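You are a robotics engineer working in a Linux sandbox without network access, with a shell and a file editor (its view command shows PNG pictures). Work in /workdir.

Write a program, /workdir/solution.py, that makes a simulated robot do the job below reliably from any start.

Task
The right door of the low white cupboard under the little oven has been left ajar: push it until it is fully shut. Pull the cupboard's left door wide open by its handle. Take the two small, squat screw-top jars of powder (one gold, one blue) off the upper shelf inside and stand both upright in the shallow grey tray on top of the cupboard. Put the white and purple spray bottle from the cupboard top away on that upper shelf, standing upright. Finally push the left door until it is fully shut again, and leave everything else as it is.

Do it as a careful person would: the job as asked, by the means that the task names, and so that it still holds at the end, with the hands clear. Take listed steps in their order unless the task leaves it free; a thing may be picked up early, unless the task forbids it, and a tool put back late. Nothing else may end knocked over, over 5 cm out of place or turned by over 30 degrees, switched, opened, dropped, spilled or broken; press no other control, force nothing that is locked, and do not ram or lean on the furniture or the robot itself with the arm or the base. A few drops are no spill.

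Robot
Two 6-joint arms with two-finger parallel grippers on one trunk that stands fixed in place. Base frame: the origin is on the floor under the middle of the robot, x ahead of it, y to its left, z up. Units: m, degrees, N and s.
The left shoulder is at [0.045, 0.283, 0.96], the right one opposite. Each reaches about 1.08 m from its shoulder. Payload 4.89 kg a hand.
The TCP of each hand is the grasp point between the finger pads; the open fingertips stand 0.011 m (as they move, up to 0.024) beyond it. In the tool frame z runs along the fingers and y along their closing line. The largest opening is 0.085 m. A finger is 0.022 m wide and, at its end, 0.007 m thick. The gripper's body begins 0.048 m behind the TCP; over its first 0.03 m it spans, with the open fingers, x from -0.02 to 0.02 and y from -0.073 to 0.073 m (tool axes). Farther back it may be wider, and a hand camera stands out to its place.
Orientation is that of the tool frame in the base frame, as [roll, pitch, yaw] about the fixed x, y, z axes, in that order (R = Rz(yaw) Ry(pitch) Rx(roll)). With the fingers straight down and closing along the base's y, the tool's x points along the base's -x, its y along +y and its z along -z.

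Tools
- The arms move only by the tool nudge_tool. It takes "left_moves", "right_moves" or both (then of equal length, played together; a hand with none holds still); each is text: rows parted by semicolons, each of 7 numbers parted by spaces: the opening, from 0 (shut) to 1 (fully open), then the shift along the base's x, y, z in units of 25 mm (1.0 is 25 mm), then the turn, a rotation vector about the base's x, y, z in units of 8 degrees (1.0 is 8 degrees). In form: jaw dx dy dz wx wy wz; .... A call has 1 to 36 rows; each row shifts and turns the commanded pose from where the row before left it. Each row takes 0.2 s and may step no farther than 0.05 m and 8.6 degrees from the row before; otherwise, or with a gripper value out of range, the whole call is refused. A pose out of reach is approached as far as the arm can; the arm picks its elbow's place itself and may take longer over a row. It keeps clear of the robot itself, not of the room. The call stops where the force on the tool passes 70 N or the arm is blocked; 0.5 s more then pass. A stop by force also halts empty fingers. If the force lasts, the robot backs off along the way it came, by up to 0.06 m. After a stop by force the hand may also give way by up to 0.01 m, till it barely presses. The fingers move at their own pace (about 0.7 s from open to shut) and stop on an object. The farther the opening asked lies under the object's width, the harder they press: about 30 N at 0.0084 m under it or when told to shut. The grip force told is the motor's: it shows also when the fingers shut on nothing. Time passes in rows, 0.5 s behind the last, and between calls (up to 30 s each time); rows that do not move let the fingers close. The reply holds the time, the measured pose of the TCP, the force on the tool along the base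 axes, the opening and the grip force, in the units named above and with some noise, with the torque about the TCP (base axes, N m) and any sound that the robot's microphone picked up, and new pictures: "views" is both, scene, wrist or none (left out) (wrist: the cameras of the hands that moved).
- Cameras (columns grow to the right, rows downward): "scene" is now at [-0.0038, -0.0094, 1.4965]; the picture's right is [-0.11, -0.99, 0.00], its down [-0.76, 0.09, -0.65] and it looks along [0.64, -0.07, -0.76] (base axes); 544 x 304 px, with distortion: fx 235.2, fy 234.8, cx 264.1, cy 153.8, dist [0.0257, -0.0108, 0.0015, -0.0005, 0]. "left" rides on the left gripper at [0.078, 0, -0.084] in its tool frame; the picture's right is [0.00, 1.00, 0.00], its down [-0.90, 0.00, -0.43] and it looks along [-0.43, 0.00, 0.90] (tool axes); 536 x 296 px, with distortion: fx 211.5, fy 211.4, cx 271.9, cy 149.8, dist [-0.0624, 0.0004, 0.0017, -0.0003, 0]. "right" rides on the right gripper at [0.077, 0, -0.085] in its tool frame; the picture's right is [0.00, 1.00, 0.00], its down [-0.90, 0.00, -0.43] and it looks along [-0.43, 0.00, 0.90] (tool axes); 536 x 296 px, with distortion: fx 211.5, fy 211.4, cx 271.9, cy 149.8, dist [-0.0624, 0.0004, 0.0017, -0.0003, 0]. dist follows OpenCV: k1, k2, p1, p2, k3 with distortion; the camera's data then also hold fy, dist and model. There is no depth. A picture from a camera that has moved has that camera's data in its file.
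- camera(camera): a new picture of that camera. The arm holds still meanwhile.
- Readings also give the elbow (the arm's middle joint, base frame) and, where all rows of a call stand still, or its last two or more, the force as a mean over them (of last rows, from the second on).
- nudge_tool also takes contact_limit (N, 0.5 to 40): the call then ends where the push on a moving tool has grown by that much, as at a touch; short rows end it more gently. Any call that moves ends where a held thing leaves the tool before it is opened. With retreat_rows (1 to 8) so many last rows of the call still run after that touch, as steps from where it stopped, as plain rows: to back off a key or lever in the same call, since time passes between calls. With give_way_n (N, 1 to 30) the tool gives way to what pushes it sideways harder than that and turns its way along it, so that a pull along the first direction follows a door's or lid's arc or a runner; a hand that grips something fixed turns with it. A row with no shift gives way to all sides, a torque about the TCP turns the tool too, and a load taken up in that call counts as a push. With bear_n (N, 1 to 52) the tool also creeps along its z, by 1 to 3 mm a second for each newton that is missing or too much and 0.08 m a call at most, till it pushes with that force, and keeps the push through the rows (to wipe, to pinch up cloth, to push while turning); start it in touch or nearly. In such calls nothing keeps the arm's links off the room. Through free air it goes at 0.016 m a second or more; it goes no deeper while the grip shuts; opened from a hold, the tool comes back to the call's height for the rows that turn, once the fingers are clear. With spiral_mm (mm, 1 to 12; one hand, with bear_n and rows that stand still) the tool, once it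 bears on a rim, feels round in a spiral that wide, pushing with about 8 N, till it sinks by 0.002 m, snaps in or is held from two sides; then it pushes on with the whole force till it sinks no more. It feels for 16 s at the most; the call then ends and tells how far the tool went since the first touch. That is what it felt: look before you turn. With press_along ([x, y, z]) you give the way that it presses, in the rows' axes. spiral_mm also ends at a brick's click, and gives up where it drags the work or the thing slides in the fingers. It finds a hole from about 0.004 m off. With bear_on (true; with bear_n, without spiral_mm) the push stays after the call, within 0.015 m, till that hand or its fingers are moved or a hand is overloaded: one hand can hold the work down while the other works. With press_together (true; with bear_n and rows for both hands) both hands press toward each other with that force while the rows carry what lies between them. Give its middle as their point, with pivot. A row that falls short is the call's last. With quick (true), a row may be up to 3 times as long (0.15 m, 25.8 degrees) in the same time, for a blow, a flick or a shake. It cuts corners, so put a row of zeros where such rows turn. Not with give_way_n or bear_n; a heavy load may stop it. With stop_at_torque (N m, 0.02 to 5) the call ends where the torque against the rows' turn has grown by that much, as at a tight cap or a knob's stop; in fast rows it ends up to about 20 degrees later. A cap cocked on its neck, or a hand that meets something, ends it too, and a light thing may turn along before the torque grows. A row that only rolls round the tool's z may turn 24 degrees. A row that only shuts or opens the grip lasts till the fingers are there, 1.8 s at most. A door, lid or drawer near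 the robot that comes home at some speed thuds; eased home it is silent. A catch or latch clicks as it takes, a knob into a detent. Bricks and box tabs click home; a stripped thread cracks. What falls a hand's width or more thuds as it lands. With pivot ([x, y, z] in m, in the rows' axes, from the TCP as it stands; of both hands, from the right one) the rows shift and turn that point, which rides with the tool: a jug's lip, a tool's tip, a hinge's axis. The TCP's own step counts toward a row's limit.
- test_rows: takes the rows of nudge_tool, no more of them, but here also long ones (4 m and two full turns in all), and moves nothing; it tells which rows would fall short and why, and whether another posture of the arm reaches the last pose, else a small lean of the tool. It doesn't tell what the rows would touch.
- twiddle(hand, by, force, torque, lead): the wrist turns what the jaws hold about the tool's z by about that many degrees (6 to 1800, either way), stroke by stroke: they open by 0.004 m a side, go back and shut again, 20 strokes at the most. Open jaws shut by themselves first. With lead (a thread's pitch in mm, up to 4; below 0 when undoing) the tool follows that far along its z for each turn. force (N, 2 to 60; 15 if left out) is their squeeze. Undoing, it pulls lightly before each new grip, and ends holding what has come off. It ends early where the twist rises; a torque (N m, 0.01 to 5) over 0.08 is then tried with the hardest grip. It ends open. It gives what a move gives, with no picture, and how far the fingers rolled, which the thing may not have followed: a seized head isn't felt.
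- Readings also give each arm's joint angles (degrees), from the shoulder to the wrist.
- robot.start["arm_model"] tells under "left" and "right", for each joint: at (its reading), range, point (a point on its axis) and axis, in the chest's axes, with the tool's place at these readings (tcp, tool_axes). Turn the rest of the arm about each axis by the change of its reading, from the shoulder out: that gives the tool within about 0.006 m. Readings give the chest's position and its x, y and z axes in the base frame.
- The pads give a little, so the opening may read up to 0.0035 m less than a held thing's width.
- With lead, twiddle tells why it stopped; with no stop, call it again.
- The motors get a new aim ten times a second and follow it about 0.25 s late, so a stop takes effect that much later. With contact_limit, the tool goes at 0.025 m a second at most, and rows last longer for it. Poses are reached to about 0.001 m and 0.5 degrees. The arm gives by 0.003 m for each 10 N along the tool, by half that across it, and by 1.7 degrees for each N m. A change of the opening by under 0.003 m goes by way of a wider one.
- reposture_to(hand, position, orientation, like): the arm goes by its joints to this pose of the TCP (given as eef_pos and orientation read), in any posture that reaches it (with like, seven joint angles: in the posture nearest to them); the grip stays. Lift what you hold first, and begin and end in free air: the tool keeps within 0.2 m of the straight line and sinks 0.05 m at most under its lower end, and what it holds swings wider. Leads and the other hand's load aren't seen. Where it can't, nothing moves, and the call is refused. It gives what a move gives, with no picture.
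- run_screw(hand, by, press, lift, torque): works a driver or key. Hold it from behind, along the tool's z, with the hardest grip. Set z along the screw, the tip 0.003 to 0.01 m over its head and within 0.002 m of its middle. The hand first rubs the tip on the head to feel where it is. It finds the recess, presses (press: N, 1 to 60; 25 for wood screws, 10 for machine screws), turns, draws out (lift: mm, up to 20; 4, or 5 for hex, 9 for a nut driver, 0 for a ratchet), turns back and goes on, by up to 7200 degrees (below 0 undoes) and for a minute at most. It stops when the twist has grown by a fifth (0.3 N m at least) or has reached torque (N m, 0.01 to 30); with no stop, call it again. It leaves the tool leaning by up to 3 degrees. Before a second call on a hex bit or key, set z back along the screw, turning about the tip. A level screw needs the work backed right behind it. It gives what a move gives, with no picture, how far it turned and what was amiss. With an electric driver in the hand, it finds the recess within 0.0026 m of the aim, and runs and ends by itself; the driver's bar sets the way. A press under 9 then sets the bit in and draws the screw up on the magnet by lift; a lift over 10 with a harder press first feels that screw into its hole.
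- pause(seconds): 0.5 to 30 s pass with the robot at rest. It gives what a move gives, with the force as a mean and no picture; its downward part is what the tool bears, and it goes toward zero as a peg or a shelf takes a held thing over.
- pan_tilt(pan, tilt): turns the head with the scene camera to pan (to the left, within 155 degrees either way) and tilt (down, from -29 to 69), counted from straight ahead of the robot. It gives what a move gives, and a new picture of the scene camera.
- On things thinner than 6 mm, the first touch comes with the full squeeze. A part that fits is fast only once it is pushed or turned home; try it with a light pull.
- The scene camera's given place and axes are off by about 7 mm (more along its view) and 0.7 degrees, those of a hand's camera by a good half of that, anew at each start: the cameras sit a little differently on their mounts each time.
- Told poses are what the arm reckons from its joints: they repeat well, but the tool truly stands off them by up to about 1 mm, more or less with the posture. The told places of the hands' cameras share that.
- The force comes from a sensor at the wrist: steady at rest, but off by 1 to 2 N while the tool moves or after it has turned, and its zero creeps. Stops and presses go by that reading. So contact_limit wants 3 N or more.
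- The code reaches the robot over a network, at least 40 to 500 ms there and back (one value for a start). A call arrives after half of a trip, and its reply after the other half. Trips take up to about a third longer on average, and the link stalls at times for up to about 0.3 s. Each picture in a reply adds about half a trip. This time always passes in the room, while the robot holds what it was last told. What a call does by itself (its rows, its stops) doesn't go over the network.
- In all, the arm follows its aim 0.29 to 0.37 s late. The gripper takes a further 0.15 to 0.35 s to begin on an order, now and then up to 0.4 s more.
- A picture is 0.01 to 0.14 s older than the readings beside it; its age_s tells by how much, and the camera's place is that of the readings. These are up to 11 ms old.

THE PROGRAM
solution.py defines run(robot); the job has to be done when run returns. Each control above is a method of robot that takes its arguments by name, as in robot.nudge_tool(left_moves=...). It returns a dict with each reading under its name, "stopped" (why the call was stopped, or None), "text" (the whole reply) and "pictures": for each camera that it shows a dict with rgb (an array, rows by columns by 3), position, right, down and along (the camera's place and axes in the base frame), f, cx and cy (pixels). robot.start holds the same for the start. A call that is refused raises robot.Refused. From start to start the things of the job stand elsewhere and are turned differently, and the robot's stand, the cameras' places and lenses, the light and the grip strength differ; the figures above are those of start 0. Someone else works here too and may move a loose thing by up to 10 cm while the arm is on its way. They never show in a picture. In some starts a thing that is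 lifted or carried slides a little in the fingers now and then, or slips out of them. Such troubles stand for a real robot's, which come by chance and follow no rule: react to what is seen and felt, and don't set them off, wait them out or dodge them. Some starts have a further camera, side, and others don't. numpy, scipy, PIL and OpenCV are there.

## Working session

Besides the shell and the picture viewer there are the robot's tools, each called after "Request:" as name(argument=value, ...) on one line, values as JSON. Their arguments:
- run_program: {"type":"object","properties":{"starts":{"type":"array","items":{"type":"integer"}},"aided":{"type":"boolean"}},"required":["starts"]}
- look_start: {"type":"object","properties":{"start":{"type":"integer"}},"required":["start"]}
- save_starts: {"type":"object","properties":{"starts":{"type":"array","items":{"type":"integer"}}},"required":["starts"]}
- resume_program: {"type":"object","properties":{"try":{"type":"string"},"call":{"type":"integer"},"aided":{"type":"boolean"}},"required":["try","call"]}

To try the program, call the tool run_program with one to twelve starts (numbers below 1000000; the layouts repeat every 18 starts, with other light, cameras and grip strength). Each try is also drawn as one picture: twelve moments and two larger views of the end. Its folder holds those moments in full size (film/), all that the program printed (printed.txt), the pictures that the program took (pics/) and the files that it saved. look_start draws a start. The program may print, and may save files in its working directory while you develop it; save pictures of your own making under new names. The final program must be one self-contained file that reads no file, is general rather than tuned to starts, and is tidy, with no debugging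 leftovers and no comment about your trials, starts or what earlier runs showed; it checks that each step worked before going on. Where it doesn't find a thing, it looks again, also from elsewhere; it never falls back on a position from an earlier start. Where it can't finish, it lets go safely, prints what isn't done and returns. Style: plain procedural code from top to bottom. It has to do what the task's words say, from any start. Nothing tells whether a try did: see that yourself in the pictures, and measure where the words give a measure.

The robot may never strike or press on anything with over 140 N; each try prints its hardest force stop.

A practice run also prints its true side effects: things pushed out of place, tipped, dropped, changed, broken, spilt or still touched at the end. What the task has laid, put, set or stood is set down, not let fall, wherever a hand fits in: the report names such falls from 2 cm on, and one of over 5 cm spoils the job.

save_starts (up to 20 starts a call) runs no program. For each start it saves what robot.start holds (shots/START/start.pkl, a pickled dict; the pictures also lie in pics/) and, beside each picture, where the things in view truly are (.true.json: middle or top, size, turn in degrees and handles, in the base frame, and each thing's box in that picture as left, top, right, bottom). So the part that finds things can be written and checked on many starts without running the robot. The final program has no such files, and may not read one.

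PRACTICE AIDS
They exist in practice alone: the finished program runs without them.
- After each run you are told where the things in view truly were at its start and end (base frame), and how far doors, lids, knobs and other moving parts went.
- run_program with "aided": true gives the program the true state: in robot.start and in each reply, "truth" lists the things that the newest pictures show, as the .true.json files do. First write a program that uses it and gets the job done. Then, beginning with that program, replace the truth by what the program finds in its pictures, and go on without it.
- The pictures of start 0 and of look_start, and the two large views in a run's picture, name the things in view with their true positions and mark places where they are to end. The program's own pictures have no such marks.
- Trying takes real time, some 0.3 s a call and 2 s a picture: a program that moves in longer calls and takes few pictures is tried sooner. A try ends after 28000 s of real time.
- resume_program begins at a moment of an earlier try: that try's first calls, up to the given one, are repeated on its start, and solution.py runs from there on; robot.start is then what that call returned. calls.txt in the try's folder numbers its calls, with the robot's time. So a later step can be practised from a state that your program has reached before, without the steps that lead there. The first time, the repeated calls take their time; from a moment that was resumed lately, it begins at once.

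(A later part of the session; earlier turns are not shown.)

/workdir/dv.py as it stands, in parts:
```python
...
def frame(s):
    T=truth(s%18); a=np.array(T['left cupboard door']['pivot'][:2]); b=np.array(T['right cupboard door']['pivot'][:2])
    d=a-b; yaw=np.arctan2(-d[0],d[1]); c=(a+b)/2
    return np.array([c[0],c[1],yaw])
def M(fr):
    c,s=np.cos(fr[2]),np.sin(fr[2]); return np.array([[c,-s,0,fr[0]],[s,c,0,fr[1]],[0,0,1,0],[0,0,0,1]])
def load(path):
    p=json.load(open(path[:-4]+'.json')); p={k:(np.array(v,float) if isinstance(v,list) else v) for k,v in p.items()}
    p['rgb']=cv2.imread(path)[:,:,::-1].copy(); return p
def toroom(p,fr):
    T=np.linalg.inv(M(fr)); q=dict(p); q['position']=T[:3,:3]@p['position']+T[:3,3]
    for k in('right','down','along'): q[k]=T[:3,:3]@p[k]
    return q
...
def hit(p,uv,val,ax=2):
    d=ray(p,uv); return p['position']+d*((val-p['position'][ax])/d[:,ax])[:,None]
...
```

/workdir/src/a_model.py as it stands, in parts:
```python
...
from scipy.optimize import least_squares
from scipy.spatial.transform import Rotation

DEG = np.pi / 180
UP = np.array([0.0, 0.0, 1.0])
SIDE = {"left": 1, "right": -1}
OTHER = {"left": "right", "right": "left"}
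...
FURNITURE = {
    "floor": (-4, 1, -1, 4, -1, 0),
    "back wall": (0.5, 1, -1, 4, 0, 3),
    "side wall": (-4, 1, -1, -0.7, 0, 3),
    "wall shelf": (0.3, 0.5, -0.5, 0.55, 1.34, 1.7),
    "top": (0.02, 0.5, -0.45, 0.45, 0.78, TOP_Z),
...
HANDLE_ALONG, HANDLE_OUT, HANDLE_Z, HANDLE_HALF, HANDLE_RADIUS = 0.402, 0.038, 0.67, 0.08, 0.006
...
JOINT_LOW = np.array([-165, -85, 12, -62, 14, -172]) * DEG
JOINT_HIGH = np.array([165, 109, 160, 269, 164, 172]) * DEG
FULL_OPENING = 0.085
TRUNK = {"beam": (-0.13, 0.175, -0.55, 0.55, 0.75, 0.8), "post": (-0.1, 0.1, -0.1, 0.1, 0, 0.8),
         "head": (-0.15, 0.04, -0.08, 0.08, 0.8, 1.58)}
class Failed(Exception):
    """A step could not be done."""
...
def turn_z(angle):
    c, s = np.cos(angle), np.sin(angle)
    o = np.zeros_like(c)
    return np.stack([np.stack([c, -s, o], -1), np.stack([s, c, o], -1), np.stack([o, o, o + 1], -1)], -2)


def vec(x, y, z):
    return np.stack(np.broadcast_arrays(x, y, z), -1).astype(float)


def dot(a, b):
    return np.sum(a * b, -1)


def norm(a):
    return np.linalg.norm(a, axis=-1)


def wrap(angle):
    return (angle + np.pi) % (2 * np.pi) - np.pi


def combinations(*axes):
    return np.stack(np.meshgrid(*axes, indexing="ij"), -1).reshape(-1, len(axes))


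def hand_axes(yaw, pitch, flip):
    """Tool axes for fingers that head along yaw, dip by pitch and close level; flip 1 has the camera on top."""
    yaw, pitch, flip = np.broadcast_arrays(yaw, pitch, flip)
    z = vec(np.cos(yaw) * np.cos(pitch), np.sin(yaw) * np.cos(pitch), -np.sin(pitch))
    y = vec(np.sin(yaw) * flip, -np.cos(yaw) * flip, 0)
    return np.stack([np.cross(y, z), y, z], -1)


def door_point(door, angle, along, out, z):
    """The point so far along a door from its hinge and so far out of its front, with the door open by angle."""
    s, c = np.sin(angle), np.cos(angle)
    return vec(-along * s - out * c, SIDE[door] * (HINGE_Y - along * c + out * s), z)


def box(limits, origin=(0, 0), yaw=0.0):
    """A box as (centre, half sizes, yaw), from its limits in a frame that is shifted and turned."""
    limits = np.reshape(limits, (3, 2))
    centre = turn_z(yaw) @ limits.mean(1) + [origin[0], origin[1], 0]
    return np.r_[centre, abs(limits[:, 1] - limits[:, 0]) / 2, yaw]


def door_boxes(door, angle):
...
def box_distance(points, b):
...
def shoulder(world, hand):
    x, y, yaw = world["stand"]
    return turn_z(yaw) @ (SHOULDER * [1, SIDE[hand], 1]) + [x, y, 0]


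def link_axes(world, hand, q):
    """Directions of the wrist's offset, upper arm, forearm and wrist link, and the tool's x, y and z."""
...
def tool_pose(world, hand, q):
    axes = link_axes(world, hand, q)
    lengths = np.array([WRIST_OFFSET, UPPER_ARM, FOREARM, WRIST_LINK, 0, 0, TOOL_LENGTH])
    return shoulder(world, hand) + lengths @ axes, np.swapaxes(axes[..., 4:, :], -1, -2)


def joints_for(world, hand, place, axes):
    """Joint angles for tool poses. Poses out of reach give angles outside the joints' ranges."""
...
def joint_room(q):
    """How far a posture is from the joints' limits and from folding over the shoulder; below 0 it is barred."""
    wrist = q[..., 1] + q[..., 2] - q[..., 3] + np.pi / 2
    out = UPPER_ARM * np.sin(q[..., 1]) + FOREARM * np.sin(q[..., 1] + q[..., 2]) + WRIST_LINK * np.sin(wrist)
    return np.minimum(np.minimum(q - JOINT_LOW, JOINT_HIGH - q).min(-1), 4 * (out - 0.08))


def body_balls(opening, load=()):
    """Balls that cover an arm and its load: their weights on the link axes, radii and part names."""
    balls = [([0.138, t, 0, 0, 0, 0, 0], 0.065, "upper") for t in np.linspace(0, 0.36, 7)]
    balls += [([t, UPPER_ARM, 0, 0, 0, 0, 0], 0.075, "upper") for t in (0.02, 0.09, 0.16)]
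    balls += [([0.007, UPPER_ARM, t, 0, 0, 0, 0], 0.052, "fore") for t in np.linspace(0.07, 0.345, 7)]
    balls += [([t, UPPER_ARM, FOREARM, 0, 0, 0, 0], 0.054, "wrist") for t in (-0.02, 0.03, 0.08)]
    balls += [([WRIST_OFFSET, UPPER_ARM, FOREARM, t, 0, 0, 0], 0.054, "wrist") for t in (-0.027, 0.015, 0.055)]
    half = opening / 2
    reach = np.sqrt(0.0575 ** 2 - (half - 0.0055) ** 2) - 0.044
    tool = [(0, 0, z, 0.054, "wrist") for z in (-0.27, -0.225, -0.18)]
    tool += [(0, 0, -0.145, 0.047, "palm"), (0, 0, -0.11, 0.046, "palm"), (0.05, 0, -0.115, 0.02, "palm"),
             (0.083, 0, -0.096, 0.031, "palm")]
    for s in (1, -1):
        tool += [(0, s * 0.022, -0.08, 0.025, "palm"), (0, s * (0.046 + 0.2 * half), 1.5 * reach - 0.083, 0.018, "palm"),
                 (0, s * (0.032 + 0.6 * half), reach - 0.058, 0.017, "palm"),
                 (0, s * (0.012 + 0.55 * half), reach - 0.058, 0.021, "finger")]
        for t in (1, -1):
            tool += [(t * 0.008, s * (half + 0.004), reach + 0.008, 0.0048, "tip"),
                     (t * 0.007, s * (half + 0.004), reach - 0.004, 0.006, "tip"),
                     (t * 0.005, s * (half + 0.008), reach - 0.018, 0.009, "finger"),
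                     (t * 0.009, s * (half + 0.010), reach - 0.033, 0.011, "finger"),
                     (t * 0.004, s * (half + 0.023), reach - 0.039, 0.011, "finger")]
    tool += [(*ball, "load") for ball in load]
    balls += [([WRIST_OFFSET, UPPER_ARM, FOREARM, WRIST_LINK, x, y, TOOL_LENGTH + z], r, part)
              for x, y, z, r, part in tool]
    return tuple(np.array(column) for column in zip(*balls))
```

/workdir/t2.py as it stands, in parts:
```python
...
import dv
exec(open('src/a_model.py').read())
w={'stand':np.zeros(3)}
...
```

View /workdir/v/a.png

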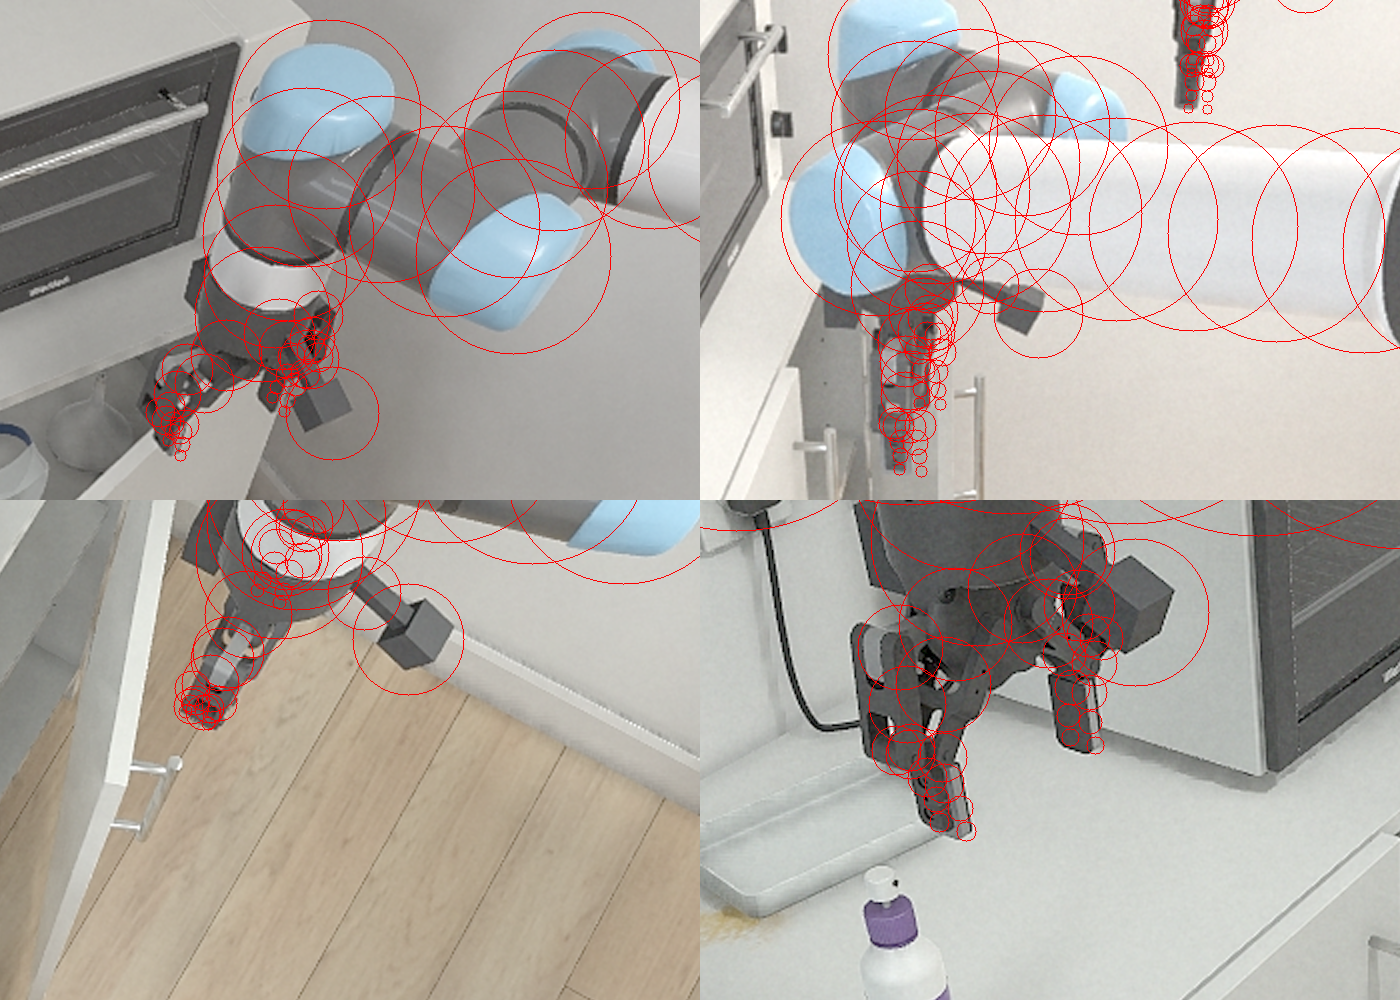

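```bash
cd /workdir; python3 - <<'E'
s=open('src/a_model.py').read()
s=s.replace('''             (0.083, 0, -0.096, 0.031, "palm")]''','''             (-0.036, 0, -0.115, 0.028, "palm"), (0.083, 0, -0.095, 0.027, "palm")]''')
open('src/a_model.py','w').write(s)
E
cat > src/b_motion.py <<'E'

def arm_balls(world, hand):
    """Centres and radii of the balls that cover an arm as it stands."""
    weights, radii, _ = body_balls(opening(world, hand), world["load"][hand])
    return shoulder(world, hand) + weights @ link_axes(world, hand, joints(world, hand)), radii


def clearance(world, hand, q, width, load=(), touch=(), things=None):
    """Least gap of each posture to the room and the robot, but for the (part, thing) pairs in touch."""
    weights, radii, parts = body_balls(width, load)
    stand = world["stand"]
    things = dict(world["things"] if things is None else things)
    things.update({name: box(limits, stand, stand[2]) for name, limits in TRUNK.items()})
    other, other_radii = arm_balls(world, OTHER[hand])
    other = np.vstack([other[other_radii > 0.01]] + [shoulder(world, h) - UP * z for h in SIDE for z in (0, 0.1)])
    other_radii = np.r_[other_radii[other_radii > 0.01] + 0.03, [0.09] * 4]
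    arm = np.isin(parts, ["upper", "fore"])
    inner, outer = np.nonzero(arm[:, None] & ~arm & ((parts[:, None] == "upper") | (parts != "wrist")) & (radii > 0.01))
    flat = q.reshape(-1, 6)
    gaps = np.full(len(flat), -1.0)
    usable = np.nonzero(joint_room(flat) > -2.5 * DEG)[0]
    for first in range(0, len(usable), 400):
        rows = usable[first:first + 400]
        centres = (shoulder(world, hand) + weights @ link_axes(world, hand, flat[rows])).astype(np.float32)
        gap = (norm(centres[:, inner] - centres[:, outer]) - radii[inner] - radii[outer]).min(1) + 0.015
        ends = centres[:, ~arm]
        apart = np.sqrt(np.maximum(dot(ends, ends)[..., None] - 2 * ends @ other.T + dot(other, other), 0))
        gap = np.minimum(gap, (apart - radii[~arm, None] - other_radii).min((1, 2)))
        limbs = norm(centres[:, arm, None] - other[:-4]) - radii[arm, None] - other_radii[:-4]
        gap = np.minimum(gap, limbs.min((1, 2)))
        for name, thing in things.items():
            counted = np.ones(len(parts), bool)
            for part, touched in touch:
                counted &= (parts != part) | (touched != name)
            gap = np.minimum(gap, (box_distance(centres, thing.astype(np.float32)) - radii)[:, counted].min(1))
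        gaps[rows] = gap
    return gaps.reshape(q.shape[:-1])


def reachable(q):
    """Whether each run of postures (along the last axis but one) is within limits and free of jumps."""
    return (joint_room(q).min(-1) > 0) & (abs(np.diff(q, axis=-2)).max((-1, -2), initial=0) < 50 * DEG)


# ---------------------------------------------------------------- readings and moves

def joints(world, hand):
    return np.delete(world["reply"][hand + "_joint angles"], 2) * DEG


def opening(world, hand):
    return float(np.clip(world["reply"][hand + "_gripper_width"], 0, FULL_OPENING))


def force(world, hand):
    return turn_z(world["stand"][2]) @ world["reply"][hand + "_ft_force"]


def pose(world, hand):
    x, y, yaw = world["stand"]
    axes = Rotation.from_euler("xyz", world["reply"][hand + "_orientation"], degrees=True).as_matrix()
    return turn_z(yaw) @ world["reply"][hand + "_eef_pos"] + [x, y, 0], turn_z(yaw) @ axes


def send_rows(world, hand, steps, **options):
    """Play rows of (shift, rotation vector) in the room's axes; tell why the call stopped, or None."""
    to_base = turn_z(-world["stand"][2])
    jaw = world["jaw"][hand] / FULL_OPENING
    rows = [np.r_[jaw, to_base @ step[:3] / 0.025, to_base @ step[3:] / (8 * DEG)] for step in steps]
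    text = "; ".join(" ".join(f"{value:.4f}" for value in row) for row in rows)
    world["reply"] = world["robot"].nudge_tool(**{hand + "_moves": text}, **options)
    return world["reply"]["stopped"]


def set_jaws(world, hand, width, **options):
    world["jaw"][hand] = width
    send_rows(world, hand, np.zeros((4, 6)), **options)


def follow(world, hand, places, axes, pace=1.0, **options):
    """Take the tool through the poses, easing in and out; tell why it stopped early, or None."""
    here, here_axes = pose(world, hand)
    places = np.vstack([here, places])
    turns = Rotation.from_matrix(np.concatenate([[here_axes], np.broadcast_to(axes, (len(places) - 1, 3, 3))]))
    swing = abs(wrap(np.diff(joints_for(world, hand, places, turns.as_matrix()), axis=0))).max(1)
    effort = np.max([norm(np.diff(places, axis=0)) / 0.045, (turns[1:] * turns[:-1].inv()).magnitude() / (8 * DEG),
                     swing / (9 * DEG)], 0) / pace
    marks = np.r_[0, np.cumsum(effort + 1e-6)]
    between = Slerp(marks, turns)
    cuts = np.linspace(0, marks[-1], int(marks[-1] / 30) + 2)
    for begin, end in zip(cuts, cuts[1:]):
        count = int(np.ceil(end - begin)) + 3
        ramp = np.minimum(np.minimum(np.arange(1, count + 1), np.arange(count, 0, -1)), 4)
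        at = np.minimum(begin + (end - begin) * np.r_[0, np.cumsum(ramp)] / ramp.sum(), marks[-1])
        shifts = np.diff([np.interp(at, marks, column) for column in places.T]).T
        rolls = (between(at[1:]) * between(at[:-1]).inv()).as_rotvec()
        stopped = send_rows(world, hand, np.hstack([shifts, rolls]), **options)
        if stopped:
            return stopped
    return None


# ---------------------------------------------------------------- finding a way

def line(a, b, step=0.015):
    return np.linspace(a, b, int(norm(b - a) / step) + 2)


def find_way(start, goal, low, high, gaps_of, rng):
    """A short way between two states, by two random trees; it keeps a wide berth but near its ends."""
    end_gaps = np.r_[gaps_of(start[None]), gaps_of(goal[None])] - 0.002
    for berth in (0.04, 0.025, 0.012):
        def free_part(a, b):
            states = line(a, b)
            wanted = np.minimum(berth, (end_gaps + berth * 4 * norm(states[:, None] - [start, goal])).min(1))
            blocked = np.nonzero(gaps_of(states) < wanted)[0]
            return (states[max(blocked[0] - 2, 0)], False) if len(blocked) else (b, True)

        if free_part(start, goal)[1]:
            return line(start, goal)
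        trees, way = ([[start]], [[goal]]), None
        for attempt in range(700):
            aim = rng.uniform(low, high)
            aim += rng.uniform() * ((start, goal)[attempt % 2] - aim)
            for tree in trees[::-1] if attempt % 2 else trees:
                branch = tree[np.argmin(norm(np.array([b[-1] for b in tree]) - aim))]
                aim, joined = free_part(branch[-1], aim)
                tree.append(branch + [aim])
            if joined:
                way = trees[0][-1] + trees[1][-1][-2::-1]
                break
        if way is None:
            continue
        way = np.vstack([line(a, b)[:-1] for a, b in zip(way, way[1:])] + [goal])
        for _ in range(120):
            i, j = np.sort(np.clip(rng.integers(-8, len(way) + 8, 2), 0, len(way) - 1))
            if j - i > 2 and free_part(way[i], way[j])[1]:
                way = np.vstack([way[:i], line(way[i], way[j]), way[j + 1:]])
        return way
    return None


def travel(world, hand, goal):
    """Take an empty hand to a posture, round whatever is in the way."""
    scale = np.array([0.8, 0.8, 0.6, 0.3, 0.25, 0.1])
    way = find_way(joints(world, hand) * scale, goal * scale, JOINT_LOW * scale, JOINT_HIGH * scale,
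                   lambda states: clearance(world, hand, states / scale, opening(world, hand)), world["rng"])
    if way is None:
        raise Failed(f"the {hand} arm finds no free way")
    stopped = follow(world, hand, *tool_pose(world, hand, way[1:] / scale))
    if stopped or abs(joints(world, hand) - goal).max() > 6 * DEG:
        raise Failed(f"the {hand} arm did not arrive ({stopped})")

E
sed -i 's/import Rotation$/import Rotation, Slerp/' src/a_model.py
cat > src/d_doors.py <<'E'

# ---------------------------------------------------------------- the doors

def note_door(world, door, angle):
    world["angle"][door] = angle
    world["things"].update(door_boxes(door, angle))


def swing_poses(door, swing, angle):
    """Tool poses on a door at the given angles. The hand's slant to the door changes evenly through a swing."""
    share = np.clip((angle - swing["from"]) / (swing["to"] - swing["from"]), 0, 1)
    slant = swing["slant"] + share * swing["slant change"]
    axes = hand_axes(slant - SIDE[door] * angle, swing["pitch"] + share * swing["pitch change"], swing["flip"])
    if swing["pull"]:
        return door_point(door, angle, HANDLE_ALONG, HANDLE_OUT, swing["z"]) - 0.003 * axes[..., 2], axes
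    inward = vec(np.cos(angle), -SIDE[door] * np.sin(angle), 0)
    corner = 0.011 * abs(dot(axes[..., 0], inward)) + 0.007 * abs(dot(axes[..., 1], inward))
    return door_point(door, angle, swing["along"], corner, swing["z"]) - 0.024 * axes[..., 2], axes


def off_door(door, swing, angle):
    """The shift that takes the hand clear of the door at an end of a swing."""
    away = -0.06 * swing_poses(door, swing, angle)[1][..., 2]
    return away if swing["pull"] else away - 0.03 * vec(np.cos(angle), -SIDE[door] * np.sin(angle), 0)


def plan_swing(world, door, goal, pull):
    """Choose the hand, and its hold or touch, for moving a door from where it stands to the goal angle."""
    rng, count, start = world["rng"], 12000, world["angle"][door]
    angles = np.linspace(start, goal, int(abs(goal - start) / (8 * DEG)) + 2)
    best, best_score = None, -np.inf
    for hand in SIDE:
        def draw(low, high):
            return rng.uniform(low, high, (count, 1))

        slant, pitch = draw(-65, 65) * DEG, draw(0, 55 if pull else 88) * DEG
        options = {"slant": slant, "slant change": (draw(-72, 72) * DEG - slant) * draw(0, 1) ** 0.5, "pitch": pitch,
                   "pitch change": (draw(0, 55 if pull else 88) * DEG - pitch) * (draw(0, 1) < 0.3),
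                   "flip": np.sign(draw(-1, 1)), "along": draw(0.25, 0.42),
                   "z": draw(HANDLE_Z - 0.01, HANDLE_Z + 0.03) if pull else draw(0.6, 0.77)}
        swing = {"hand": hand, "pull": pull, "from": start, "to": goal, **options}
        places, axes = swing_poses(door, swing, np.r_[start, angles, goal])
        places[:, [0, -1]] += off_door(door, swing, np.array([start, goal]))
        q = joints_for(world, hand, places, axes)
        score = (0.08 * np.minimum(joint_room(q).min(1), 0.15) - 0.002 * abs(np.diff(q, axis=1)).max(2).sum(1)
                 - (0.006 if pull else 0.001) * (abs(swing["slant change"]) + 3 * abs(swing["pitch change"]))[:, 0]
                 - 0.005 * (slant if pull else slant + swing["slant change"])[:, 0] ** 2
                 + (0 if pull else 0.05 * swing["along"] - 0.005 * (pitch + swing["pitch change"]) ** 2) * np.ones((count, 1)) @ [1])
        kept = np.nonzero(reachable(q))[0]
        gap = np.full(len(kept), 0.03)
        for step, angle in enumerate(np.r_[start, angles, goal]):
            things = {**world["things"], **door_boxes(door, angle)}
            near = {name: things.pop(name) for name in (door + " door", door + " handle")}
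            touch = [("tip", door + " handle"), ("finger", door + " handle")] if pull else [("tip", door + " door")]
            at_end = angle in (start, goal)
            width = (HANDLE_JAWS if at_end else 2 * HANDLE_RADIUS) if pull else 0
            gap = np.minimum(gap, clearance(world, hand, q[kept, step], width, things=things) - 0.008)
            kept, gap = kept[gap > 0], gap[gap > 0]
            gap = np.minimum(gap, 5 * clearance(world, hand, q[kept, step], width, touch=touch, things=near))
            kept, gap = kept[gap > 0], gap[gap > 0]
        if len(kept) and (score[kept] + gap).max() > best_score:
            pick = np.argmax(score[kept] + gap)
            best_score = score[kept[pick]] + gap[pick]
            best = {**swing, **{name: values[kept[pick], 0] for name, values in options.items()}, "gap": gap[pick]}
    return best

E
sed -i 's/^FULL_OPENING = 0.085/FULL_OPENING, HANDLE_JAWS = 0.085, 0.045/' src/a_model.py
cat >> dv.py <<'E'
def lib():
    G={}
    exec(compile(''.join(open(f).read() for f in sorted(glob.glob('/workdir/src/[a-y]_*.py'))),'/workdir/solution.py','exec'),G); return G
def stand(s):
    fr=frame(s);I=np.linalg.inv(M(fr));return np.array([I[0,3],I[1,3],-fr[2]])
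E
cat > t3.py <<'E'
from dv import *
import dv,time
globals().update(lib())
p=toroom(load('shots/2/pics/000_scene.png'),frame(2));print(hit(p,[(1270-1088,27),(1421-1088,32),(1297-1088,46)],0.5,0))
for s in [0,1,2,3,4,5,6,8,10,12,13,15,16]:
    d=pickle.load(open(f'shots/{s}/start.pkl','rb'))
    w={'stand':dv.stand(s),'reply':d,'things':{n:box(l) for n,l in FURNITURE.items()},'angle':{},'load':{'left':(),'right':()},'rng':np.random.default_rng(0)}
    note_door(w,'left',0.);note_door(w,'right',20*DEG)
    print(s,[clearance(w,h,joints(w,h),.085) for h in SIDE])
    for door,g,pull in(('right',0.,False),('left',99*DEG,True),('left',0.,False)):
        t=time.time();b=plan_swing(w,door,g,pull);note_door(w,door,g)
        print('  ',door,pull,b and (b['hand'],[round(b[k]/DEG) for k in('slant','slant change','pitch','pitch change')],np.array([b[k] for k in('flip','along','z','gap')])),round(time.time()-t,1))
E
python3 t3.py
```

```text
[[ 0.5     0.5583  1.3263]
 [ 0.5    -0.4035  1.3001]
 [ 0.5     0.4081  1.2204]]
0 [array(0.095), array(0.095)]
   right False ('right', [9, 10, 58, -17], array([-1.    ,  0.3753,  0.7353,  0.03  ])) 3.0
   left True None 1.3
   left False ('left', [-37, -7, 52, 0], array([1.    , 0.4139, 0.7659, 0.0132])) 0.8
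1 [array(0.095), array(0.0879)]
   right False ('right', [34, -6, 21, 0], array([-1.    ,  0.3797,  0.6256,  0.03  ])) 3.9
   left True None 2.2
   left False ('left', [4, -22, 63, -7], array([-1.    ,  0.3807,  0.7601,  0.0152])) 0.9
2 [array(0.0125), array(0.0707)]
   right False ('left', [20, 8, 25, 0], array([-1.    ,  0.3731,  0.7173,  0.03  ])) 2.4
   left True None 1.5
   left False ('left', [-13, -28, 52, -39], array([1.    , 0.3871, 0.7601, 0.0143])) 0.8
3 [array(0.0892), array(0.0624)]
   right False ('right', [15, 7, 22, 0], array([1.    , 0.371 , 0.6099, 0.03  ])) 2.5
   left True None 3.0
   left False ('left', [48, -75, 53, 0], array([-1.    ,  0.2891,  0.768 ,  0.0118])) 0.7
4 [array(0.095), array(0.0936)]
   right False ('right', [34, -6, 21, 0], array([-1.    ,  0.3797,  0.6256,  0.03  ])) 4.6
   left True None 2.6
   left False ('left', [4, -22, 63, -7], array([-1.    ,  0.3807,  0.7601,  0.0152])) 1.0
5 [array(0.095), array(0.0831)]
   right False ('right', [30, 0, 28, 0], array([-1.    ,  0.3773,  0.694 ,  0.03  ])) 3.7
   left True None 1.2
   left False ('left', [-37, -7, 52, 0], array([1.    , 0.4139, 0.7659, 0.0132])) 0.7
6 [array(0.095), array(0.095)]
   right False ('right', [22, 0, 25, 0], array([-1.    ,  0.3679,  0.6431,  0.03  ])) 3.5
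   left True None 2.4
   left False ('left', [4, -22, 63, -7], array([-1.    ,  0.3807,  0.7601,  0.0152])) 0.9
8 [array(0.095), array(0.095)]
   right False ('right', [9, 10, 58, -17], array([-1.    ,  0.3753,  0.7353,  0.03  ])) 2.4
   left True None 0.7
   left False ('left', [-37, -7, 52, 0], array([1.    , 0.4139, 0.7659, 0.0132])) 0.7
10 [array(0.095), array(0.0755)]
   right False ('right', [6, 3, 15, 0], array([-1.    ,  0.3548,  0.6447,  0.03  ])) 2.7
   left True None 2.5
   left False ('left', [4, -22, 63, -7], array([-1.    ,  0.3807,  0.7601,  0.0152])) 0.9
12 [array(0.095), array(0.0063)]
   right False ('right', [39, -18, 50, 0], array([-1.    ,  0.3745,  0.7257,  0.0299])) 1.7
   left True None 0.7
   left False ('left', [-47, 11, 65, -12], array([-1.    ,  0.3145,  0.7682,  0.0112])) 0.7
13 [array(0.095), array(0.095)]
   right False ('right', [34, -6, 21, 0], array([-1.    ,  0.3797,  0.6256,  0.0298])) 3.2
   left True None 1.4
   left False ('left', [-37, -7, 52, 0], array([1.    , 0.4139, 0.7659, 0.0132])) 0.8
15 [array(0.095), array(0.095)]
   right False ('right', [11, -3, 18, 0], array([-1.    ,  0.3563,  0.6336,  0.03  ])) 4.7
   left True ('left', [-51, 101, 46, 0], array([1.    , 0.3936, 0.6887, 0.    ])) 3.6
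   left False ('left', [4, -22, 63, -7], array([-1.    ,  0.3807,  0.7601,  0.0152])) 1.2
16 [array(0.095), array(0.095)]
   right False ('right', [45, -2, 31, 0], array([1.    , 0.381 , 0.6725, 0.03  ])) 2.4
   left True None 0.8
   left False ('left', [-2, -11, 75, 0], array([-1.    ,  0.3266,  0.7665,  0.0129])) 0.7
```

```bash
cd /workdir; cat > t3.py <<'E'
from dv import *
import dv,time
globals().update(lib())
for s in [0,1,2,3,4,5,6,8,10,12,13,15,16]:
    d=pickle.load(open(f'shots/{s}/start.pkl','rb'))
    w={'stand':dv.stand(s),'reply':d,'things':{n:box(l) for n,l in FURNITURE.items()},'angle':{},'load':{'left':(),'right':()},'rng':np.random.default_rng(0)}
    for h in SIDE: d[h+'_joint angles']=[-10,-30,0,70,40,90,0]
    note_door(w,'right',0*DEG)
    print(s)
    for hand in SIDE:
      for name,C in(('mid',combinations(np.arange(-90,91,10),np.arange(-20,61,10),[1,-1],[.64,.67,.7])),('top',combinations(np.arange(-90,91,10),np.arange(60,101,10),[1,-1],[.735]))):
        out=[]
        for a in(0,30,50,70,80,85,90,95,99):
            note_door(w,'left',a*DEG)
            ax=hand_axes((C[:,0]-a)*DEG,C[:,1]*DEG,C[:,2]);P=door_point('left',a*DEG,HANDLE_ALONG,HANDLE_OUT,C[:,3])-.003*ax[...,2]
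            q=joints_for(w,hand,P,ax)
            th=dict(w['things']);near={n:th.pop(n) for n in('left door','left handle')}
            ok=(joint_room(q)>0)&(clearance(w,hand,q,.03,things=th)>.008)&(clearance(w,hand,q,.03,things=near,touch=[('tip','left handle'),('finger','left handle')])>0.001)
            out.append(f'{a}:'+(f'[{C[ok,0].min():.0f},{C[ok,0].max():.0f}|{C[ok,1].min():.0f},{C[ok,1].max():.0f}]{ok.sum()}' if ok.any() else '-'))
        print('  ',hand[0],name,' '.join(out))
E
python3 t3.py
```

```text
0
   l mid 0:[-60,40|-20,60]309 30:[-60,60|-20,60]314 50:[-60,30|-20,60]129 70:[-60,10|-20,60]65 80:[-60,20|-20,60]57 85:[-50,30|-20,60]60 90:[-20,40|-20,60]29 95:[30,50|-20,30]35 99:[40,60|-20,30]41
   l top 0:[-50,40|60,100]50 30:[-50,50|60,100]61 50:[-50,50|60,100]61 70:[-50,30|60,100]44 80:[-50,20|60,100]36 85:[-50,20|60,100]33 90:[-50,20|60,100]31 95:[-40,20|60,100]30 99:-
   r mid 0:[-60,40|-20,60]275 30:[-60,60|-10,60]330 50:[-60,50|20,60]78 70:[-60,-50|40,50]4 80:- 85:- 90:- 95:- 99:-
   r top 0:[-50,40|60,100]47 30:[-50,50|60,100]66 50:[-50,30|60,100]38 70:- 80:- 85:- 90:- 95:- 99:-
1
   l mid 0:[-60,40|-20,60]332 30:[-60,60|-20,60]349 50:[-60,50|-20,60]174 70:[-60,30|-20,60]177 80:[-60,50|-20,60]204 85:[-50,60|-20,60]223 90:[-20,60|-20,60]181 95:[30,70|-20,60]167 99:[40,70|-20,60]125
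   l top 0:[-50,40|60,100]47 30:[-50,50|60,100]58 50:[-50,50|60,100]64 70:[-50,30|60,100]54 80:[-50,30|60,100]58 85:[-50,40|60,100]59 90:[-50,50|60,100]59 95:[-40,50|60,100]46 99:[50,50|60,60]2
   r mid 0:[-60,40|-20,60]260 30:[-50,70|-20,60]332 50:[-50,-30|60,60]9 70:- 80:- 85:- 90:- 95:- 99:-
   r top 0:[-50,40|60,100]48 30:[-50,50|60,100]66 50:[-50,40|60,100]50 70:- 80:- 85:- 90:- 95:- 99:-
2
   l mid 0:[-60,40|0,60]258 30:[-60,60|-20,60]228 50:[-60,10|-20,60]197 70:[-60,40|-20,60]210 80:[-60,60|-20,60]263 85:[-50,60|-20,60]270 90:[-20,70|-20,60]203 95:[30,70|-20,60]153 99:[40,70|-20,60]113
   l top 0:[-50,40|60,100]47 30:[-50,50|60,100]63 50:[-50,20|60,100]38 70:[-50,20|60,100]47 80:[-50,50|60,100]60 85:[-50,50|60,100]58 90:[-50,50|60,100]55 95:[-40,50|60,100]41 99:[50,50|60,60]2
   r mid 0:- 30:- 50:- 70:- 80:- 85:- 90:- 95:- 99:-
   r top 0:- 30:- 50:- 70:- 80:- 85:- 90:- 95:- 99:-
3
   l mid 0:- 30:[-60,30|0,60]145 50:[-50,30|-20,60]67 70:[-60,50|10,60]102 80:[-60,40|-20,60]106 85:[-50,50|-20,60]89 90:[-20,60|-20,60]38 95:[30,60|-20,60]19 99:[40,70|-10,60]9
   l top 0:- 30:[-50,40|60,80]47 50:[-50,40|60,100]57 70:[-50,40|60,100]57 80:[-50,50|60,100]63 85:[-50,50|60,100]60 90:[-50,50|60,100]58 95:[-40,50|60,100]46 99:[50,50|60,60]2
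   r mid 0:[-60,40|-10,60]280 30:[-60,60|-20,60]320 50:[-60,70|-20,60]220 70:[-60,50|-20,60]180 80:[-60,50|10,60]124 85:[-50,50|20,60]81 90:[-20,50|40,60]17 95:[40,50|50,60]3 99:[50,50|60,60]1
   r top 0:[-50,40|60,100]50 30:[-50,50|60,100]62 50:[-50,50|60,100]65 70:[-50,50|60,100]66 80:[-50,50|60,100]66 85:[-50,40|60,100]57 90:[-50,40|60,100]51 95:[-40,30|60,100]38 99:-
4
   l mid 0:[-60,40|-20,60]330 30:[-60,60|-20,60]355 50:[-60,50|-20,60]235 70:[-60,50|-20,60]254 80:[-60,60|-20,60]287 85:[-50,60|-20,60]296 90:[-20,70|-20,60]218 95:[30,70|-20,60]165 99:[40,70|-20,60]125
   l top 0:[-50,40|60,100]50 30:[-50,50|60,100]59 50:[-50,50|60,100]66 70:[-50,30|60,100]58 80:[-50,50|60,100]65 85:[-50,50|60,100]62 90:[-50,50|60,100]59 95:[-40,50|60,100]46 99:[50,50|60,60]2
   r mid 0:[-50,40|-10,60]196 30:[-50,70|-10,60]168 50:- 70:- 80:- 85:- 90:- 95:- 99:-
   r top 0:[-50,40|60,90]50 30:[-50,50|60,100]66 50:[-30,20|80,100]14 70:- 80:- 85:- 90:- 95:- 99:-
5
   l mid 0:[-60,40|-20,60]269 30:[-60,50|-20,60]155 50:[-60,0|-20,60]139 70:[-60,30|-20,60]170 80:[-60,60|-20,60]210 85:[-50,60|-20,60]238 90:[-20,70|-20,60]194 95:[30,70|-20,60]153 99:[40,70|-20,60]113
   l top 0:[-50,40|60,100]50 30:[-50,50|60,100]60 50:[-50,20|60,100]26 70:[-50,-10|60,70]14 80:[-50,20|60,80]28 85:[-50,40|60,80]41 90:[-50,50|60,90]54 95:[-40,50|60,100]41 99:[50,50|60,60]2
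   r mid 0:[-60,40|-20,60]251 30:[-50,70|0,60]23 50:- 70:- 80:- 85:- 90:- 95:- 99:-
   r top 0:[-50,40|60,90]49 30:[-40,50|60,100]46 50:- 70:- 80:- 85:- 90:- 95:- 99:-
6
   l mid 0:[-60,40|-20,60]297 30:[-60,60|-20,60]337 50:[-60,50|-20,60]204 70:[-60,30|-20,60]124 80:[-60,40|-20,60]132 85:[-50,50|-20,60]149 90:[-20,60|-20,60]102 95:[30,60|-20,60]100 99:[40,60|-20,60]88
   l top 0:[-50,40|60,100]47 30:[-50,50|60,100]57 50:[-50,50|60,100]63 70:[-50,40|60,100]58 80:[-50,30|60,100]54 85:[-50,30|60,100]53 90:[-50,30|60,100]53 95:[-40,40|60,100]44 99:[50,50|60,60]2
   r mid 0:[-60,40|-20,60]289 30:[-60,60|-10,60]343 50:[-60,70|0,60]100 70:[-50,-40|60,60]2 80:- 85:- 90:- 95:- 99:-
   r top 0:[-50,40|60,100]50 30:[-50,50|60,100]66 50:[-50,50|60,100]62 70:[-50,20|60,100]17 80:[0,0|100,100]2 85:- 90:- 95:- 99:-
8
   l mid 0:[-60,40|-20,60]313 30:[-60,60|-20,60]176 50:[-60,30|-20,60]67 70:[-60,0|-20,60]37 80:[-60,10|-20,60]24 85:[-50,20|-20,60]15 90:[-20,30|-20,60]10 95:[30,40|-20,-10]13 99:[40,50|-20,0]16
   l top 0:[-50,40|60,100]50 30:[-50,50|60,100]57 50:[-50,50|60,100]62 70:[-50,20|60,100]24 80:[-50,0|60,100]6 85:[-50,-30|60,70]5 90:[-50,-20|60,70]5 95:[-40,-10|60,70]4 99:-
   r mid 0:[-60,40|-10,60]255 30:[-60,60|-20,60]183 50:[-60,-40|10,60]39 70:- 80:- 85:- 90:- 95:- 99:-
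   r top 0:[-50,40|60,100]50 30:[-50,50|60,100]66 50:[-50,20|60,100]14 70:- 80:- 85:- 90:- 95:- 99:-
10
   l mid 0:[-60,-10|20,60]69 30:[-60,60|-20,60]334 50:[-60,60|-10,60]224 70:[-60,60|-20,60]199 80:[-60,60|-20,60]172 85:[-50,60|-20,60]144 90:[-20,70|-20,60]59 95:[40,60|-20,60]30 99:[50,70|-20,60]21
   l top 0:[-50,-30|60,60]4 30:[-50,50|60,100]62 50:[-50,50|60,100]62 70:[-50,50|60,100]64 80:[-50,50|60,100]65 85:[-50,50|60,100]63 90:[-50,50|60,100]59 95:[-40,50|60,100]46 99:[50,50|60,60]2
   r mid 0:[-60,40|-20,60]312 30:[-60,60|-20,60]329 50:[-60,60|-20,60]348 70:[-60,50|10,60]172 80:[-60,50|20,60]94 85:[-50,50|20,60]54 90:[-20,40|50,60]12 95:- 99:-
   r top 0:[-50,40|60,100]50 30:[-50,50|60,100]64 50:[-50,50|60,100]66 70:[-50,50|60,100]66 80:[-50,40|60,100]59 85:[-50,40|60,100]57 90:[-50,40|60,100]55 95:[-40,40|60,100]40 99:-
12
   l mid 0:[-60,40|-20,60]281 30:[-60,40|-20,60]106 50:[-60,0|-20,60]16 70:[-60,-30|30,60]32 80:[-60,-40|40,60]14 85:[-50,-50|60,60]1 90:- 95:- 99:-
   l top 0:[-50,40|60,100]51 30:[-50,30|60,100]46 50:[-50,30|60,100]45 70:[-50,20|60,100]30 80:[-50,-50|60,60]2 85:[-50,-50|60,60]1 90:[-50,-50|60,60]1 95:- 99:-
   r mid 0:[-60,40|-20,60]236 30:[-60,70|-20,60]162 50:[-60,-40|10,60]30 70:[-60,-60|30,40]3 80:- 85:- 90:- 95:- 99:-
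   r top 0:[-50,40|60,100]50 30:[-50,50|60,100]65 50:[-30,30|80,100]26 70:- 80:- 85:- 90:- 95:- 99:-
13
   l mid 0:[-60,40|-20,60]316 30:[-60,60|-20,60]324 50:[-60,30|-20,60]106 70:[-60,10|-20,60]75 80:[-60,30|-20,60]80 85:[-50,40|-20,60]90 90:[-20,50|-20,60]53 95:[30,60|-20,30]59 99:[40,60|-20,30]68
   l top 0:[-50,40|60,100]47 30:[-50,50|60,100]57 50:[-50,50|60,100]63 70:[-50,30|60,100]42 80:[-50,20|60,100]32 85:[-50,0|60,100]23 90:[-50,10|60,100]25 95:[-40,20|60,90]30 99:-
   r mid 0:[-60,40|-20,60]289 30:[-60,60|-10,60]338 50:[-60,-20|30,60]41 70:- 80:- 85:- 90:- 95:- 99:-
   r top 0:[-50,40|60,100]50 30:[-50,50|60,100]66 50:[-50,30|60,100]38 70:- 80:- 85:- 90:- 95:- 99:-
15
   l mid 0:[-60,40|-20,60]325 30:[-60,60|-20,60]354 50:[-60,60|-20,60]307 70:[-60,60|-20,60]263 80:[-60,60|-20,60]285 85:[-50,60|-20,60]278 90:[-20,70|-20,60]214 95:[30,70|-20,60]171 99:[40,70|-20,60]125
   l top 0:[-50,40|60,100]47 30:[-50,50|60,100]62 50:[-50,50|60,100]65 70:[-50,50|60,100]66 80:[-50,50|60,100]66 85:[-50,50|60,100]63 90:[-50,50|60,100]59 95:[-40,50|60,100]46 99:[50,50|60,60]2
   r mid 0:[-50,40|-10,60]192 30:[-50,70|-20,60]284 50:[-10,-10|60,60]1 70:- 80:- 85:- 90:- 95:- 99:-
   r top 0:[-50,40|60,90]47 30:[-50,50|60,100]66 50:[-40,40|70,100]44 70:[0,0|100,100]2 80:- 85:- 90:- 95:- 99:-
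16
   l mid 0:[-60,40|-20,60]287 30:[-60,60|-20,60]168 50:[-60,50|-20,60]52 70:[-60,-30|30,60]43 80:[-60,-30|40,60]18 85:[-50,-30|60,60]3 90:[20,20|-20,-20]4 95:[30,30|-20,-20]4 99:[40,40|-20,-20]4
   l top 0:[-50,40|60,100]48 30:[-50,50|60,100]61 50:[-50,50|60,100]58 70:[-50,30|60,100]40 80:[-50,20|60,100]22 85:[-50,0|60,100]7 90:[-50,-30|60,70]4 95:[-40,-20|60,70]3 99:-
   r mid 0:[-60,40|0,60]244 30:[-60,60|-20,60]193 50:[-60,-30|10,60]49 70:[-60,-60|30,40]3 80:[-60,-60|40,40]2 85:- 90:- 95:- 99:-
   r top 0:[-50,40|60,100]47 30:[-50,50|60,100]66 50:[-50,30|60,100]28 70:- 80:- 85:- 90:- 95:- 99:-
```

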